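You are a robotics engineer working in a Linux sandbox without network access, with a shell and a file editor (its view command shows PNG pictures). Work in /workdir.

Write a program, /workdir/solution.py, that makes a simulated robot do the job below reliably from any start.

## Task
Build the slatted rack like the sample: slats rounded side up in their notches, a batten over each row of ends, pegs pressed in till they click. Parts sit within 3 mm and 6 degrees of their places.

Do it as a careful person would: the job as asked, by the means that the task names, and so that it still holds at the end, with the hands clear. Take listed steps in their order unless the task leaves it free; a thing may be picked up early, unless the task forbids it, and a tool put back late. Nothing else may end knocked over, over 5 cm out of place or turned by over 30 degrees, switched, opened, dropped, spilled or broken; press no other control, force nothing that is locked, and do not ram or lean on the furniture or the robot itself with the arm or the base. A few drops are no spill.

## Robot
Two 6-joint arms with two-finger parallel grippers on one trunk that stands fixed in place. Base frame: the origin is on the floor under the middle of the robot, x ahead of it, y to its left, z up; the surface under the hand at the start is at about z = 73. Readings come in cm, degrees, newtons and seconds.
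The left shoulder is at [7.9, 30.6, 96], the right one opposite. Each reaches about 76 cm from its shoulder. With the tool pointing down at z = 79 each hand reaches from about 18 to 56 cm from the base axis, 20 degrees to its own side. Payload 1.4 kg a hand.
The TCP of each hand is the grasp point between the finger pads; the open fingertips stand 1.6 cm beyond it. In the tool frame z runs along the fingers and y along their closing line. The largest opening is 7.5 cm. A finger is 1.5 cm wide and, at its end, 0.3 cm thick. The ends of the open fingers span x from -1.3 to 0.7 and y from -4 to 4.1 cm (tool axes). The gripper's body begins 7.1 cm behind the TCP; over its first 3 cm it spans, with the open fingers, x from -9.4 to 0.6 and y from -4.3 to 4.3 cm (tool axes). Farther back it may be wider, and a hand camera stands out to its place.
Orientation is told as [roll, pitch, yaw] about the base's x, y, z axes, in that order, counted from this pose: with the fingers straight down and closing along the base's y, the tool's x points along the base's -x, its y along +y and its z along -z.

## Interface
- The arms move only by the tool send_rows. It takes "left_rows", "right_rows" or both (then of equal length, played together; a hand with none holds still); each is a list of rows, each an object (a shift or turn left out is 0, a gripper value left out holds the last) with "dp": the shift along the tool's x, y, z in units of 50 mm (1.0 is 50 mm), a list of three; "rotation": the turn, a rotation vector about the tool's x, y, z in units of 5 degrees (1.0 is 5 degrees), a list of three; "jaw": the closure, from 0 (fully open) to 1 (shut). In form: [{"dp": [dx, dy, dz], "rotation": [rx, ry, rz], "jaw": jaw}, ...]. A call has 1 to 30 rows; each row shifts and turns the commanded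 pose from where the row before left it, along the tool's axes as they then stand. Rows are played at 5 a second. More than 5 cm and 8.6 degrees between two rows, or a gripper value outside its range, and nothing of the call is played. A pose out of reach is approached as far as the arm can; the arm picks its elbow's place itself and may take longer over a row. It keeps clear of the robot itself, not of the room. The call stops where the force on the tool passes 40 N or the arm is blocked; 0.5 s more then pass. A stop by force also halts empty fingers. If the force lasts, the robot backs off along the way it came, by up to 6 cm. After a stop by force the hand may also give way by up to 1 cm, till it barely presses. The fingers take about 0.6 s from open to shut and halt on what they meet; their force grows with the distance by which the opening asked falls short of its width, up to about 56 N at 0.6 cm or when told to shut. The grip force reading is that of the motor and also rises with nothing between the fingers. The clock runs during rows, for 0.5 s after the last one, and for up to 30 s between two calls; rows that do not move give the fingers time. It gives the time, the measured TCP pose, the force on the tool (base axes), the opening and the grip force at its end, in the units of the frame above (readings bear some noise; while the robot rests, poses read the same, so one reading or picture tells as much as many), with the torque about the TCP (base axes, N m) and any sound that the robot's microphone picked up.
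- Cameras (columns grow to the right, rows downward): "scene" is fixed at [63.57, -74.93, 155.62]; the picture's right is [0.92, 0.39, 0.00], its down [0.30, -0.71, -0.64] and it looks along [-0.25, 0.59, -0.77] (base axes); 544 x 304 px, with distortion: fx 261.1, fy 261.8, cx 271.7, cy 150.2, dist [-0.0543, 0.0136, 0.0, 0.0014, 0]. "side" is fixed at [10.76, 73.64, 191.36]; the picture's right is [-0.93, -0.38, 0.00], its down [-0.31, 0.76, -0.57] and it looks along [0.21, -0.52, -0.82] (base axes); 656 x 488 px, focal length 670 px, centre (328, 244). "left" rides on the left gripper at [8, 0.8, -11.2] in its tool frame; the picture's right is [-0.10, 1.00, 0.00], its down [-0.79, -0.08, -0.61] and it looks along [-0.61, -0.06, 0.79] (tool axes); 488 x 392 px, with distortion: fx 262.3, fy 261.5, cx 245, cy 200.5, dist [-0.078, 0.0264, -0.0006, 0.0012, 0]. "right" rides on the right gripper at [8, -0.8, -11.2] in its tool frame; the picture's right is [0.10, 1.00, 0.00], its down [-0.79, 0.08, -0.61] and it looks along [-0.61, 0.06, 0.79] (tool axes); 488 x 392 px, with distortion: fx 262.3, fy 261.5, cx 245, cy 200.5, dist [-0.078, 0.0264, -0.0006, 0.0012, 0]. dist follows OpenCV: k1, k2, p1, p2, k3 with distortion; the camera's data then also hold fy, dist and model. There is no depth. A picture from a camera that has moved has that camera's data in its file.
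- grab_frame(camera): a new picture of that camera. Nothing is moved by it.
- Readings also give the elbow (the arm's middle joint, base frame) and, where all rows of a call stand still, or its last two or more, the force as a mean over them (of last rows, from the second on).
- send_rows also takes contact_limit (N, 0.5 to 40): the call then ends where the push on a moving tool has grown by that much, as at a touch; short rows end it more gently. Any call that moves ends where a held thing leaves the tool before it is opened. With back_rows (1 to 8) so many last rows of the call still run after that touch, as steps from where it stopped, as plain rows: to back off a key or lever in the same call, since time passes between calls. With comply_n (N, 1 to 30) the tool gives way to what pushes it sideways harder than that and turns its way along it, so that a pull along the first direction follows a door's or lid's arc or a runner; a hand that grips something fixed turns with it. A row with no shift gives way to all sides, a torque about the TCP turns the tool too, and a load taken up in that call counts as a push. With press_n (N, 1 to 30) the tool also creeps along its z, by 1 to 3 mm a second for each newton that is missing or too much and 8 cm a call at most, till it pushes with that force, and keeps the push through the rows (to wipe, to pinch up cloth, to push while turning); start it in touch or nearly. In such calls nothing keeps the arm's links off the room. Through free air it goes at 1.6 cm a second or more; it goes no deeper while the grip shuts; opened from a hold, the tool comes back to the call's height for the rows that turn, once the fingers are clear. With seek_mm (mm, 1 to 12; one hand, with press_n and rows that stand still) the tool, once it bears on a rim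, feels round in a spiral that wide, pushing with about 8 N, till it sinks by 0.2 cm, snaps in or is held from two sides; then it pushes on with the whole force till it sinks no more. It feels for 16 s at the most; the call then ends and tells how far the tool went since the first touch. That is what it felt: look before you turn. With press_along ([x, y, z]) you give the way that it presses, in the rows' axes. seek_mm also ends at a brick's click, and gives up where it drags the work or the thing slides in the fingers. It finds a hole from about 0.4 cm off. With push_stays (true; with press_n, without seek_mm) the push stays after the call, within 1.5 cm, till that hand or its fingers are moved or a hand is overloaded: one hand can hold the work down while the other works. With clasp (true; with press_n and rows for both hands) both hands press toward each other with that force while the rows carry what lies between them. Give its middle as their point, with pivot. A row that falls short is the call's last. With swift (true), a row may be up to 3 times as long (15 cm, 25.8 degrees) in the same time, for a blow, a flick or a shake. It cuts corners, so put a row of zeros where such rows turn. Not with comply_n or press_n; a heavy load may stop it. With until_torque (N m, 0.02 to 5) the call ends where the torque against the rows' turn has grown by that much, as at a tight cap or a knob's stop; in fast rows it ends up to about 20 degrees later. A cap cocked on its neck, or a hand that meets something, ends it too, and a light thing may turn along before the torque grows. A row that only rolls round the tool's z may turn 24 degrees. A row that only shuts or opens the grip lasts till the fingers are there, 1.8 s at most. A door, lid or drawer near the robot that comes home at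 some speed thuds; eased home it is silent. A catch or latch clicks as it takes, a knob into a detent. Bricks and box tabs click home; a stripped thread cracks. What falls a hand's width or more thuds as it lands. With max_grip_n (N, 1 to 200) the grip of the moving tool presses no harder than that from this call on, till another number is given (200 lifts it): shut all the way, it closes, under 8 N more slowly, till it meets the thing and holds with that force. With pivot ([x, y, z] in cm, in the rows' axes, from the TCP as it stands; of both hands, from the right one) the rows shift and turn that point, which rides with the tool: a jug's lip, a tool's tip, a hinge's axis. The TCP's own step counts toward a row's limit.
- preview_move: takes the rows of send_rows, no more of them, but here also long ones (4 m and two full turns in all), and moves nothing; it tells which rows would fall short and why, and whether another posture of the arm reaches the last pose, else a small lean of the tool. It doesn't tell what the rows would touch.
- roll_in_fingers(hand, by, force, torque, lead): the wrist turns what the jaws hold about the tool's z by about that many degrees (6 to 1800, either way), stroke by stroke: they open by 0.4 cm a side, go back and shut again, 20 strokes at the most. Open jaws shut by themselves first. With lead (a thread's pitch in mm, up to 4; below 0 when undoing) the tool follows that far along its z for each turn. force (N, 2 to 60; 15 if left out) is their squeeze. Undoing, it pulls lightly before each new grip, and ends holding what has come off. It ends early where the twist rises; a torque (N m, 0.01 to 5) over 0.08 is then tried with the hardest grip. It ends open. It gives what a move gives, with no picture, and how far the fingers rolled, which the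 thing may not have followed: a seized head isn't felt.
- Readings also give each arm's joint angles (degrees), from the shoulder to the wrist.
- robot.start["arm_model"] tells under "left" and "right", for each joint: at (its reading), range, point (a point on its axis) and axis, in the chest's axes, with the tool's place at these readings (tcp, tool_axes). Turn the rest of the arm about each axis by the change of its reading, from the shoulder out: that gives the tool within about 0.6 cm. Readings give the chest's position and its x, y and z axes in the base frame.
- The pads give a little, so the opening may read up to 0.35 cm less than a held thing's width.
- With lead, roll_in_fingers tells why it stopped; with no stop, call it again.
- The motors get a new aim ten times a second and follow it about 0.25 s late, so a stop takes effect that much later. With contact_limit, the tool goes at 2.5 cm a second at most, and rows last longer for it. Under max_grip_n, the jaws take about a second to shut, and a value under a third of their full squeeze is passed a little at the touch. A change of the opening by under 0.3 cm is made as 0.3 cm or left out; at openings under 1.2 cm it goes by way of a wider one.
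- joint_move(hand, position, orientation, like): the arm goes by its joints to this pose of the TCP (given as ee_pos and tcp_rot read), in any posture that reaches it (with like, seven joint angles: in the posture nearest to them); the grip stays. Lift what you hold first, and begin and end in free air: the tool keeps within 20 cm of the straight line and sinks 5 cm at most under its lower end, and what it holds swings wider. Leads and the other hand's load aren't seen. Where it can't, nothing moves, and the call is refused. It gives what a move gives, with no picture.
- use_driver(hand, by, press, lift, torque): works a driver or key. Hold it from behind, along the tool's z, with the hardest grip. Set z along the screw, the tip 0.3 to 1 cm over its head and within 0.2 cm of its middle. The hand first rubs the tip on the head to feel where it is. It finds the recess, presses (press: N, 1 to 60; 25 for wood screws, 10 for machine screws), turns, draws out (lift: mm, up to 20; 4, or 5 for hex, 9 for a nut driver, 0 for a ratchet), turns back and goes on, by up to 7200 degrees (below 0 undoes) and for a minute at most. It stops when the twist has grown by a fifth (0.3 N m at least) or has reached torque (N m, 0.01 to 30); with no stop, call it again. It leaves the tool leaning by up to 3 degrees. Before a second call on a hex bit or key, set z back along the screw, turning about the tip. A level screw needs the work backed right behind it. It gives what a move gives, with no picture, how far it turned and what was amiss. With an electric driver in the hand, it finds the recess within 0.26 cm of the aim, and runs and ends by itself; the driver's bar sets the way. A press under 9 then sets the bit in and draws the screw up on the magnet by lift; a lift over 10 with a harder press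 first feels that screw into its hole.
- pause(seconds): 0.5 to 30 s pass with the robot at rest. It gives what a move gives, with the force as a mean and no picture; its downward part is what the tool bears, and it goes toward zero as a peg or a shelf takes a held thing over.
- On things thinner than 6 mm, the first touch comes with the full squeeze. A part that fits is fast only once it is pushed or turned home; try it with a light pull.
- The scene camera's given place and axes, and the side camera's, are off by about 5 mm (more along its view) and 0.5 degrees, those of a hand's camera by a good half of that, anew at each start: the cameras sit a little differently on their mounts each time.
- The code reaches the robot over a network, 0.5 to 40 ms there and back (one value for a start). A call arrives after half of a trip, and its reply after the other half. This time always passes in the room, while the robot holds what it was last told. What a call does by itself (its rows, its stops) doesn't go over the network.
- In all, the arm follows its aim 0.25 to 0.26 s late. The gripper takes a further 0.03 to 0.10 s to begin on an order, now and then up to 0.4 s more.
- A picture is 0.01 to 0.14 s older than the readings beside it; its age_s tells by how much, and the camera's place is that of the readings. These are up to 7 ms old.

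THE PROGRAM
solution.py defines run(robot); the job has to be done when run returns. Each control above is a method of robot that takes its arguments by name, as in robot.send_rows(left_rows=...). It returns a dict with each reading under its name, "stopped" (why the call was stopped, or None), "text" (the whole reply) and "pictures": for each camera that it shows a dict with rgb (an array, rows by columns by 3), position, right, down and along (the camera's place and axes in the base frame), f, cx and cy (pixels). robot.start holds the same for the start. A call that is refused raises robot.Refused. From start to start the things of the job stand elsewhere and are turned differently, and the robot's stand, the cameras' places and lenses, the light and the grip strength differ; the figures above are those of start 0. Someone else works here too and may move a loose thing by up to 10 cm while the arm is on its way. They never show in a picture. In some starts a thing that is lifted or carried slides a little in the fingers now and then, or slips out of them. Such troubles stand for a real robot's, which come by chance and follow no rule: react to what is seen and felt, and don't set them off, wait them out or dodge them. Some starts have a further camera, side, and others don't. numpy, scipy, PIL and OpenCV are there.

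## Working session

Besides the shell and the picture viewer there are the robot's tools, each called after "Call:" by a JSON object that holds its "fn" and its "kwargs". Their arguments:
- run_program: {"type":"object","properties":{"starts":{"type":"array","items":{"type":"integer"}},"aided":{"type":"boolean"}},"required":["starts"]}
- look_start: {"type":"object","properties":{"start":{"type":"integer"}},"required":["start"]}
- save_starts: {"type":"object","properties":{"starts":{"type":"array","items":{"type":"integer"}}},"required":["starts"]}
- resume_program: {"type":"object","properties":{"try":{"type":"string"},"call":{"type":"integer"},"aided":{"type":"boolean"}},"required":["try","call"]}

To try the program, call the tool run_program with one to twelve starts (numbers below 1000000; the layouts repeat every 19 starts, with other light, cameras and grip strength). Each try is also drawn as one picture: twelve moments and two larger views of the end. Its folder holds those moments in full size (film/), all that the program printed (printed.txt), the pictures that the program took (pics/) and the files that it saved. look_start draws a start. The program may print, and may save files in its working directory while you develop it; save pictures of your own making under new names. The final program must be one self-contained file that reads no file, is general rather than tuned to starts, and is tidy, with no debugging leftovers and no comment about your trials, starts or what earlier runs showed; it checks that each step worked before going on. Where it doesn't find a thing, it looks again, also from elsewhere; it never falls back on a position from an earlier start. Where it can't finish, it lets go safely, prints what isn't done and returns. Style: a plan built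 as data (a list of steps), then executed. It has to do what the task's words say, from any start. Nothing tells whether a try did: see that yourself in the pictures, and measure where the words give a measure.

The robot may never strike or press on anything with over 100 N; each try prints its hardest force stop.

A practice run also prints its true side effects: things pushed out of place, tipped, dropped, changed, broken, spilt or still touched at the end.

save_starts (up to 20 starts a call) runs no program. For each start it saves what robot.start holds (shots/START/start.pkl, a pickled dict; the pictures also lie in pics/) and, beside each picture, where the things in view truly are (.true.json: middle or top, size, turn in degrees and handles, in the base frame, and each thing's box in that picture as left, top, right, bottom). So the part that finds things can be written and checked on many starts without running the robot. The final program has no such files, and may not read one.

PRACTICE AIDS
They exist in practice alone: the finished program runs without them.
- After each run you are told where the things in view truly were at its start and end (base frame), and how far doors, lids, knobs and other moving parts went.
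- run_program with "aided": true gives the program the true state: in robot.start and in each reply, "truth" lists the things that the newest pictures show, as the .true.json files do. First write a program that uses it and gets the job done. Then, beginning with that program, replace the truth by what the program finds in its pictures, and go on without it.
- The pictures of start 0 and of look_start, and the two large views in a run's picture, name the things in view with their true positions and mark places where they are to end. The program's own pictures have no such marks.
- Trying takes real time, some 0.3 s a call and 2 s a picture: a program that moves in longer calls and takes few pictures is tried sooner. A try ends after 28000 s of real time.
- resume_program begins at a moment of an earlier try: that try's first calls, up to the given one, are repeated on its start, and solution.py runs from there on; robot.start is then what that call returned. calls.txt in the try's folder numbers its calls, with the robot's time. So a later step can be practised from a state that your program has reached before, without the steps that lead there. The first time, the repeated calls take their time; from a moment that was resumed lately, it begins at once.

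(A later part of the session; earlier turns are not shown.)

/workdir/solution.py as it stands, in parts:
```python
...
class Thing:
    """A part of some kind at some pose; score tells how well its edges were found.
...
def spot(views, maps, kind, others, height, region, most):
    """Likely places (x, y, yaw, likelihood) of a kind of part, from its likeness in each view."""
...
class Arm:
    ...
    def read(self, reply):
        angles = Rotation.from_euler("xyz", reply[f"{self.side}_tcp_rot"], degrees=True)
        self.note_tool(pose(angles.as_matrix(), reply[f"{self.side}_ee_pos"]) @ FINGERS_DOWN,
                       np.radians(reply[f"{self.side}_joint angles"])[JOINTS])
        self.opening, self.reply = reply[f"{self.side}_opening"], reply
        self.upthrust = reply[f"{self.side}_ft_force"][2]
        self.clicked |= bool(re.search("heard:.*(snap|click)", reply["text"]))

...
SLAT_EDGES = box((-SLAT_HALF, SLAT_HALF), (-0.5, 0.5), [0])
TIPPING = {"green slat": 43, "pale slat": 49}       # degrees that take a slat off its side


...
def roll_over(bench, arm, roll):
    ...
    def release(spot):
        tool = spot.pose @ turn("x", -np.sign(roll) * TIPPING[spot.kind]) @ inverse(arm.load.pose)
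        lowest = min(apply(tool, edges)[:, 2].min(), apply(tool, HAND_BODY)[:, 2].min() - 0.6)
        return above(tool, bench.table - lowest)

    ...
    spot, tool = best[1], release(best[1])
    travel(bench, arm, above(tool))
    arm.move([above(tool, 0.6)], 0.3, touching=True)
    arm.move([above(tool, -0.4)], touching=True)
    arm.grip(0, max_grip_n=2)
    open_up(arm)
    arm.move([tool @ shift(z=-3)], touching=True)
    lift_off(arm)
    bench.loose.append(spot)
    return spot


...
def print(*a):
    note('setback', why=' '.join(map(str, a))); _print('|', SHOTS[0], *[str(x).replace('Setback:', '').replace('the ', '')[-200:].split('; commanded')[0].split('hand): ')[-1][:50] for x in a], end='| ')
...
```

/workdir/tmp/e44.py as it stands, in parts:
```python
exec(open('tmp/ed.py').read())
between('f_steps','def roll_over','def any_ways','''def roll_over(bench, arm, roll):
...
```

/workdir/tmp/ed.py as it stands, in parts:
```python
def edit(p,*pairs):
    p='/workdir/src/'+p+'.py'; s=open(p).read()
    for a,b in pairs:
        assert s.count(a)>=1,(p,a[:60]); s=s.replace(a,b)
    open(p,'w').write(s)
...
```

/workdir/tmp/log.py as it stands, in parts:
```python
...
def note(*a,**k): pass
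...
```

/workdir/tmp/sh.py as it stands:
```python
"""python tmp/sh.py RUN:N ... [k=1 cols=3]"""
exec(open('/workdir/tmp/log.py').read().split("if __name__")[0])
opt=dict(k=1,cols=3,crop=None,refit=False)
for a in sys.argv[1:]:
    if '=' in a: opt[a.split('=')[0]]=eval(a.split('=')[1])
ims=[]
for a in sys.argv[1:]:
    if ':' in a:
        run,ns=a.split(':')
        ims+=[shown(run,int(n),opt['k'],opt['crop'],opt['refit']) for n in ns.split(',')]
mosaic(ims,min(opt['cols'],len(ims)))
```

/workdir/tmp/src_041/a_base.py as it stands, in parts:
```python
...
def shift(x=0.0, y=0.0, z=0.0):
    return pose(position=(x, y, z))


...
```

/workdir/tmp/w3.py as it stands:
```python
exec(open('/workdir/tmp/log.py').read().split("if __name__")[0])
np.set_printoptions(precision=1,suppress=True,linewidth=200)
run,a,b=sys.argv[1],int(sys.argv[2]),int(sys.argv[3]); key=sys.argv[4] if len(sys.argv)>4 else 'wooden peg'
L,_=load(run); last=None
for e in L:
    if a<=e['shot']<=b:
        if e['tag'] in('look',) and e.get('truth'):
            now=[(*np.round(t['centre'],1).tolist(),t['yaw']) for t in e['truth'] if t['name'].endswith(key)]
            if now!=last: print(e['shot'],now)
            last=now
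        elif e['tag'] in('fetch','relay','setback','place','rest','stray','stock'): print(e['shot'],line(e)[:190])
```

Call:
{"fn": "resume_program", "kwargs": {"try": "041_start30", "call": 112, "aided": true}}

```text
start 30: the program ran to its end; ended at 854 s after 322 calls; force stops 0; side effects: none; picture: runs/047_start30/film.png
truly, at the start (base frame, cm): notched rack frame middle [56.0, 3.9, 74.5], turned -92.0 degrees; wide green slat middle [61.6, 32.0, 73.6], turned -86.0 degrees; narrow pale slat middle [42.2, 50.1, 73.6], turned -112.0 degrees; narrow pale slat middle [69.0, 45.0, 73.6], turned 98.0 degrees; narrow pale slat middle [55.3, 37.3, 73.6], turned -87.0 degrees; wide green slat middle [66.0, -26.9, 73.6], turned -92.0 degrees; narrow pale slat middle [55.7, 24.9, 73.6], turned -87.0 degrees; narrow pale slat middle [47.7, -40.2, 73.6], turned -71.0 degrees; narrow pale slat middle [57.3, -21.6, 73.6], turned 81.0 degrees; wide green slat middle [61.2, -32.5, 73.6], turned -98.0 degrees; dark batten middle [35.4, 7.2, 73.5], turned -83.0 degrees; dark batten middle [41.8, 5.0, 73.5], turned -90.0 degrees; wooden peg middle [46.6, -32.5, 73.9], turned -128.0 degrees; wooden peg middle [36.5, -14.7, 73.9], turned 40.0 degrees; wooden peg middle [30.4, -32.7, 73.7], turned -82.0 degrees; wooden peg middle [44.4, -20.5, 73.7], turned 13.0 degrees
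truly, at the end (base frame, cm): notched rack frame middle [55.9, 3.9, 74.5], turned -93.0 degrees; wide green slat middle [61.6, 32.0, 73.6], turned -86.0 degrees; narrow pale slat middle [42.2, 50.1, 73.6], turned -112.0 degrees; narrow pale slat middle [69.0, 45.0, 73.6], turned 98.0 degrees; narrow pale slat middle [55.3, 37.3, 73.6], turned -87.0 degrees; wide green slat middle [66.0, -26.9, 73.6], turned -92.0 degrees; narrow pale slat middle [55.7, 24.9, 73.6], turned -87.0 degrees; narrow pale slat middle [55.5, -6.1, 75.4], turned -93.0 degrees; narrow pale slat middle [50.1, -25.5, 73.6], turned -2.0 degrees; wide green slat middle [55.4, -9.4, 75.4], turned -93.0 degrees; dark batten middle [35.4, 7.2, 73.5], turned -83.0 degrees; dark batten middle [41.8, 5.0, 73.5], turned -90.0 degrees; wooden peg middle [46.6, -32.5, 73.9], turned -128.0 degrees; wooden peg middle [36.5, -14.7, 73.9], turned 40.0 degrees; wooden peg middle [30.4, -32.7, 73.7], turned -82.0 degrees; wooden peg middle [44.4, -20.5, 73.7], turned 13.0 degrees
[stock 20: 13+2] r0 l22 (58, 0.0, 1.4) -> 0 d-0.7; r0 l22 (57, -0.1, 1.8) -> 90 d0.8; r-90 l22 (42, 0.0, 3.1) -> 90 d-1.0; r-90 l22 (42, 0.0, 0.5) -> 0 d-1.9; r0 l22 (59, -0.1, 2.8) -> 51 d-0.1; !37 the fingers missed the pale slat; [stock 57: 13+2] r-90 l22 (41, 0.1, 2.1) -> 90 d-0.7; r-90 l22 (43, -0.1, 0.8) -> 0 d-2.2; !65 the fingers missed the pale slat; [stock 85: 12+2] | 85 near left peg), press_peg (near left peg), lay_out|
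```

```bash
cd /workdir && python tmp/log.py 047_start30 list 36 37 fit rings 2>/dev/null | cut -c1-150; python tmp/log.py 047_start30 list 64 65 fit rings send 2>/dev/null | cut -c1-110 | head -16;  python tmp/sh.py 047_start30:36,37,64,65 k=1 cols=4
```

```text
36 fit pale slat 0.21 d[-0.36 -0.06  0.76 -1.04  1.37 -1.34] at [ 55.87 -22.34  73.72]
36 fit pale slat 0.39 d[-1.49 -0.06  0.7  -1.09  1.25 -1.34] at [ 55.91 -22.29  73.67]
36 fit pale slat 0.01 d[-0.34 -0.05  1.03 -0.75  0.28 -1.4 ] at [ 55.27 -23.36  73.99]
37 fit pale slat 0.42 d[-0.21 -0.05  0.04 -0.53  0.98  0.09] at [ 55.84 -22.49  73.71]
37 rings marks=[0.019999999552965164, 0.28999999165534973, 0.2199999988079071]
64 fit pale slat 0.79 d[-0.69 -1.79 -0.25 -0.21 -0.28  1.  ] at [ 50.21 -25.31  72.71]
64 send right 3 t732.2 [ 50.39 -20.54  76.68] o2.54 F[3.2, 0.7, -0.7] ["right joints allow a turn about the to
65 fit pale slat 0.95 d[ 0.12  0.18  0.12 -0.01  0.8   0.02] at [ 50.4  -25.42  72.83]
65 rings marks=[0.3700000047683716, 0.41999998688697815, 0.3700000047683716]
65 send right 12 t735.2 [ 50.28 -21.11  74.96] o2.54 F[0.4, 0.7, 1.3] ["right joints allow a turn about the to
65 send right 3 t736.3 [ 50.38 -20.94  75.08] o2.54 F[-2.3, -0.9, -0.2] ["right joints allow a turn about the 
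65 send right 4 t737.6 [ 50.39 -20.88  74.64] o2.53 F[1.7, 1.3, 4.8] ["right joints allow a turn about the too
65 send right 11 t740.4 [ 50.57 -20.87  75.5 ] o2.54 F[-0.2, -0.2, -0.7] ["right joints allow a turn about the
65 send right 3 t741.7 [ 50.99 -20.79  76.7 ] o0.0 F[0.1, -0.6, 0.8] ["right joints allow a turn about the too
65 send right 3 t743.0 [ 50.98 -20.79  76.7 ] o2.5 F[-1.1, -0.8, 0.4] ["right joints allow a turn about the to
65 send right 19 t750.4 [ 28.87 -35.95  99.17] o2.5 F[2.0, 0.4, 1.2] ["right joints allow a turn about the too
65 send left 2 t752.0 [29.05 36.09 99.26] o0.0 F[0.4, 0.7, -0.5] ["left joints allow a turn about the tool's z
65 send right 3 t753.9 [ 27.02 -41.99  94.82] o0.0 F[0.9, -0.2, 1.1] ["right joints allow a turn about the too
```

View /workdir/tmp/a.png

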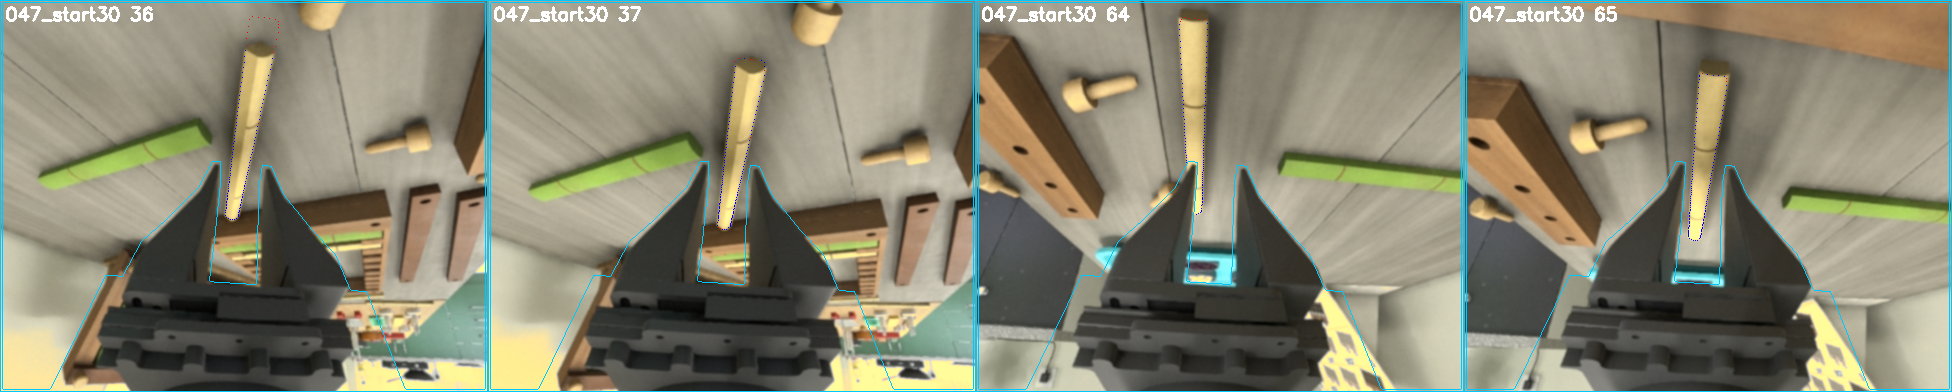

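```bash
cd /workdir && cat > tmp/e45.py <<'E'
exec(open('tmp/ed.py').read())
edit('f_steps',("""TIPPING = {"green slat": 43, "pale slat": 49}       # degrees that take a slat off its side
""","""TIPPING = 54                     # degrees of roll that take a slat off its side
"""),("TIPPING[spot.kind]","TIPPING"),
("""    bench.loose.append(spot)
    return spot
""","""    bench.loose.append(Thing(spot.kind, spot.pose @ shift(y=np.sign(roll)), 1.0))
    return bench.loose[-1]
"""))
E
python tmp/e45.py
cat > tmp/final.py <<'E'
import glob,re
s=''.join(open(f).read() for f in sorted(glob.glob('/workdir/src/[a-w]_*.py')))
s=''.join(l for l in s.splitlines(True) if not l.lstrip().startswith('note('))
compile(s,'solution.py','exec'); open('/workdir/solution.py','w').write(s)
print(len(s.splitlines()),'lines')
E
python tmp/final.py; for f in src/[a-w]_*.py; do awk -v f=$f 'length>100 && $0 !~ /^ *note\(/ {print f":"NR": "$0}' $f; done; cat src/a_base.py; python tmp/w3.py 041_start28 0 40 2>/dev/null | cut -c1-150 | head -8; python tmp/log.py 041_start28 list 0 19 spotted 2>/dev/null | grep peg | cut -c1-130
```

```text
2338 lines
src/b_shapes.py:79:             solids.append(np.vstack([box((s * rail, s * wall), tooth, (NOTCH_FLOOR, FRAME_TOP - 0.18)),
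src/c_vision.py:82:         reach, normal, hollow = thing.shape.cast((origin - thing.centre) @ rotation, rays @ rotation)
src/c_vision.py:135:     return best + 1 + fraction[rows, best].clip(-1, 1), (heights * (weights[..., 1:-1] > 0))[rows, best]
src/c_vision.py:157:         inner = np.where(sides[:, None] > 0, np.roll(strange, -4, 1), np.roll(strange, 4, 1))[:, 1:-1]
src/c_vision.py:163:     sharp_place, sharpness = summit(contrast, np.maximum(1 - (apart / 4.5) ** 2, 0.1 * (apart < 10)))
src/c_vision.py:230:     """How dark the rings of a slat's nodes are along its right edge, its middle and its left edge."""
src/c_vision.py:286:     taken = [apply(seen_from @ thing.pose, solid) for thing in others for solid in thing.shape.solids]
src/c_vision.py:290:     return cv2.remap(values, pixels, None, cv2.INTER_LINEAR) * view.shows(points).reshape(grid.shape[:2])
src/d_arm.py:58:                   np.radians([0.05, 0.08, 0.3, 0.1])]        # give of three joints, play of the first
src/d_arm.py:183:             rows += [{"dp": list(s[:3] / 5), "rotation": list(np.degrees(s[3:]) / 5)} for s in steps]
src/e_bench.py:13: BATTEN_PLACES = [Place(f"{row} batten", "batten", shift(x, 0, FRAME_TOP) @ turn("z", 90), SLAT_PLACES)
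src/e_bench.py:33: HAND_BODY = np.vstack([skin((-9.4, -4.4, -13), (0.6, 4.4, -7)), skin((-9, -3.5, -27), (0, 3.5, -13), 4),
src/e_bench.py:85:         return min(self.solid_gap(points), self.clutter_gap(points), points[:, 2].min() - self.table)
src/e_bench.py:101:         return [thing for thing in (self.frame, *built, *self.loose) if thing and thing not in without]
src/e_bench.py:206:     return sight, seen.kind, inverse(sight.pose) @ seen.pose, np.linalg.cholesky(np.linalg.inv(spread)).T
src/e_bench.py:222:             thing = inverse(errors.tool(sight.q, sight.drive, own)) @ frame if kind == "frame" else np.eye(4)
src/e_bench.py:227:     best = least_squares(misfit, np.r_[np.zeros(4), np.ravel(guess)], loss="soft_l1", f_scale=2.5, max_nfev=15)
src/e_bench.py:411:         for guess, likelihood in loose_guesses(bench, sights, kind, 2 * wanted + 1) if wanted else ():
src/f_steps.py:45:     return [Grip(width, sign * along, yaw, lean, 0.1, cost + abs(lean - 22) ** 2 / 60 + abs(skew) / 2, skew)
src/f_steps.py:146:                      + 6 * abs(np.cos(np.radians(yaw))) - np.cos(np.radians(yaw) - grip_yaw), yaw, lean)
src/f_steps.py:147:                     for yaw in (50, 70, 90, 110, 130, -50, -70, -90, -110, -130) for lean in (10, 25))
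src/f_steps.py:170:     """Corrects what one sight tells badly, a peg's tilt and distance, by how it rests on a floor."""
src/f_steps.py:406:             (cost + strain(arm, room, laying(bench, grip.load(thing), spot), grip.opening), arm, grip)
src/f_steps.py:425:     """The ways (cost, arm, grip) to bring a part to a seat, however it rests; the cheapest first."""
src/f_steps.py:519:         arm.settle(holding_at(bench, arm, where), apply(arm.load.pose, points), 0.8 * np.array(tolerance))
src/f_steps.py:529:     arm, seat = fetch(bench, place.kind, [(0, above(place.pose, 0.4) @ turn("z", flip)) for flip in (0, 180)])
src/f_steps.py:563: VANTAGES = [((-7, 0, 16), -15, 3), ((-9, 3, 16), -20, 8), ((-12, 8, 15), -25, 15), ((-16, 10, 13), -25, 25)]
src/f_steps.py:595:     """The tool's pose when its fingers, going this way with their tips at a point, meet a batten."""
"""Builds the slatted rack: nine slats, two battens, four pegs.

Lengths are in cm. A pose is a 4 x 4 matrix. The hand cameras find every part by fitting
its drawing to the edges in a picture, and steer it to its place relative to the frame.
"""
import collections
import itertools
import re

import cv2
import numpy as np
from scipy.optimize import least_squares
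from scipy.spatial import ConvexHull
from scipy.spatial.transform import Rotation

norm = np.linalg.norm


class Setback(Exception):
    """A step did not work out; it may be tried again."""


# ---------------------------------------------------------------- poses

def pose(rotation=np.eye(3), position=(0, 0, 0)):
    matrix = np.eye(4)
    matrix[:3, :3], matrix[:3, 3] = rotation, position
    return matrix


def shift(x=0.0, y=0.0, z=0.0):
    return pose(position=(x, y, z))


def twist(vector):
    """The pose for a shift (first three numbers) and a rotation vector (last three)."""
    return pose(cv2.Rodrigues(np.array(vector[3:], float))[0], vector[:3])


def turn(axis, degrees):
    return twist(np.radians(degrees) * np.eye(6)[3 + "xyz".index(axis)])


def untwist(matrix):
    return np.r_[matrix[:3, 3], Rotation.from_matrix(matrix[:3, :3]).as_rotvec()]


def inverse(matrix):
    return pose(matrix[:3, :3].T, -matrix[:3, :3].T @ matrix[:3, 3])


def apply(matrix, points):
    return np.asarray(points, float) @ matrix[:3, :3].T + matrix[:3, 3]


def squared_up(rotation):
    left, _, right = np.linalg.svd(rotation)
    return left @ right


def heading(matrix):
    return np.degrees(np.arctan2(matrix[1, 0], matrix[0, 0]))


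def blend(start, end, share):
    return start @ twist(untwist(inverse(start) @ end) * share)


FINGERS_DOWN = pose(np.diag([-1.0, 1.0, -1.0]))


def hand_pose(position, yaw=0.0, lean=0.0, roll=0.0):
    """A tool pose; with a positive lean the fingers point ahead and the camera sinks."""
    return shift(*position) @ turn("z", yaw) @ turn("y", -lean) @ turn("x", roll) @ FINGERS_DOWN

1 [(48.2, -46.2, 73.9, 18.0), (36.8, -44.2, 73.9, -59.0), (28.2, -26.3, 73.7, 81.0), (30.9, -42.5, 73.7, 35.0)]
18 stock
18 place name=put_right rack
19 setback why=Setback: a peg stood on its head
29 stock
29 place name=seat_slat slat 1 from the right
29 fetch side=right cost=1.46 least=1.46 along=-4 yaw=0 lean=22 at=[50.68, -40.15, 73.0] lane=0
36 place name=seat_slat slat 2 from the right
18 spotted kind=peg at=[34.6, -43.2, 73.97] likelihood=0.7923131585121155 score=0.63
18 spotted kind=standing peg at=[45.4, -46.8, 73.97] likelihood=0.7795677185058594 score=0.79
18 spotted kind=peg at=[28.2, -43.2, 73.97] likelihood=0.7618680000305176 score=0.6
18 spotted kind=peg at=[26.6, -27.8, 73.97] likelihood=0.7424206733703613 score=0.56
18 spotted kind=peg at=[31.0, -38.2, 73.97] likelihood=0.5361608266830444 score=0.26
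18 spotted kind=standing peg at=[15.2, -9.0, 73.97] likelihood=0.49858465790748596 score=0.05
18 spotted kind=peg at=[53.4, -56.8, 73.97] likelihood=0.4966071546077728 score=0.04
18 spotted kind=peg at=[31.2, -24.2, 73.97] likelihood=0.4896736145019531 score=0.4
```

```bash
cd /workdir && wc -l src/*.py solution.py && for f in src/[a-w]_*.py; do awk -v f=$f 'length>100 && $0 !~ /^ *note\(/ {print f":"NR": "$0}' $f; done; cat tmp/final.py; cat tmp/ed.py
```

```text
    75 src/a_base.py
   145 src/b_shapes.py
   323 src/c_vision.py
   291 src/d_arm.py
   469 src/e_bench.py
   924 src/f_steps.py
   128 src/g_plan.py
    62 src/x_dev.py
  2338 solution.py
  4755 total
src/b_shapes.py:79:             solids.append(np.vstack([box((s * rail, s * wall), tooth, (NOTCH_FLOOR, FRAME_TOP - 0.18)),
src/c_vision.py:82:         reach, normal, hollow = thing.shape.cast((origin - thing.centre) @ rotation, rays @ rotation)
src/c_vision.py:135:     return best + 1 + fraction[rows, best].clip(-1, 1), (heights * (weights[..., 1:-1] > 0))[rows, best]
src/c_vision.py:157:         inner = np.where(sides[:, None] > 0, np.roll(strange, -4, 1), np.roll(strange, 4, 1))[:, 1:-1]
src/c_vision.py:163:     sharp_place, sharpness = summit(contrast, np.maximum(1 - (apart / 4.5) ** 2, 0.1 * (apart < 10)))
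src/c_vision.py:230:     """How dark the rings of a slat's nodes are along its right edge, its middle and its left edge."""
src/c_vision.py:286:     taken = [apply(seen_from @ thing.pose, solid) for thing in others for solid in thing.shape.solids]
src/c_vision.py:290:     return cv2.remap(values, pixels, None, cv2.INTER_LINEAR) * view.shows(points).reshape(grid.shape[:2])
src/d_arm.py:58:                   np.radians([0.05, 0.08, 0.3, 0.1])]        # give of three joints, play of the first
src/d_arm.py:183:             rows += [{"dp": list(s[:3] / 5), "rotation": list(np.degrees(s[3:]) / 5)} for s in steps]
src/e_bench.py:13: BATTEN_PLACES = [Place(f"{row} batten", "batten", shift(x, 0, FRAME_TOP) @ turn("z", 90), SLAT_PLACES)
src/e_bench.py:33: HAND_BODY = np.vstack([skin((-9.4, -4.4, -13), (0.6, 4.4, -7)), skin((-9, -3.5, -27), (0, 3.5, -13), 4),
src/e_bench.py:85:         return min(self.solid_gap(points), self.clutter_gap(points), points[:, 2].min() - self.table)
src/e_bench.py:101:         return [thing for thing in (self.frame, *built, *self.loose) if thing and thing not in without]
src/e_bench.py:206:     return sight, seen.kind, inverse(sight.pose) @ seen.pose, np.linalg.cholesky(np.linalg.inv(spread)).T
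src/e_bench.py:222:             thing = inverse(errors.tool(sight.q, sight.drive, own)) @ frame if kind == "frame" else np.eye(4)
src/e_bench.py:227:     best = least_squares(misfit, np.r_[np.zeros(4), np.ravel(guess)], loss="soft_l1", f_scale=2.5, max_nfev=15)
src/e_bench.py:411:         for guess, likelihood in loose_guesses(bench, sights, kind, 2 * wanted + 1) if wanted else ():
src/f_steps.py:45:     return [Grip(width, sign * along, yaw, lean, 0.1, cost + abs(lean - 22) ** 2 / 60 + abs(skew) / 2, skew)
src/f_steps.py:146:                      + 6 * abs(np.cos(np.radians(yaw))) - np.cos(np.radians(yaw) - grip_yaw), yaw, lean)
src/f_steps.py:147:                     for yaw in (50, 70, 90, 110, 130, -50, -70, -90, -110, -130) for lean in (10, 25))
src/f_steps.py:170:     """Corrects what one sight tells badly, a peg's tilt and distance, by how it rests on a floor."""
src/f_steps.py:406:             (cost + strain(arm, room, laying(bench, grip.load(thing), spot), grip.opening), arm, grip)
src/f_steps.py:425:     """The ways (cost, arm, grip) to bring a part to a seat, however it rests; the cheapest first."""
src/f_steps.py:519:         arm.settle(holding_at(bench, arm, where), apply(arm.load.pose, points), 0.8 * np.array(tolerance))
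src/f_steps.py:529:     arm, seat = fetch(bench, place.kind, [(0, above(place.pose, 0.4) @ turn("z", flip)) for flip in (0, 180)])
src/f_steps.py:563: VANTAGES = [((-7, 0, 16), -15, 3), ((-9, 3, 16), -20, 8), ((-12, 8, 15), -25, 15), ((-16, 10, 13), -25, 25)]
src/f_steps.py:595:     """The tool's pose when its fingers, going this way with their tips at a point, meet a batten."""
import glob,re
s=''.join(open(f).read() for f in sorted(glob.glob('/workdir/src/[a-w]_*.py')))
s=''.join(l for l in s.splitlines(True) if not l.lstrip().startswith('note('))
compile(s,'solution.py','exec'); open('/workdir/solution.py','w').write(s)
print(len(s.splitlines()),'lines')
def edit(p,*pairs):
    p='/workdir/src/'+p+'.py'; s=open(p).read()
    for a,b in pairs:
        assert s.count(a)>=1,(p,a[:60]); s=s.replace(a,b)
    open(p,'w').write(s)
def between(p,a,b,new):
    p='/workdir/src/'+p+'.py'; s=open(p).read(); i=s.index(a); j=s.index(b,i) if b else len(s); open(p,'w').write(s[:i]+new+s[j:])
```

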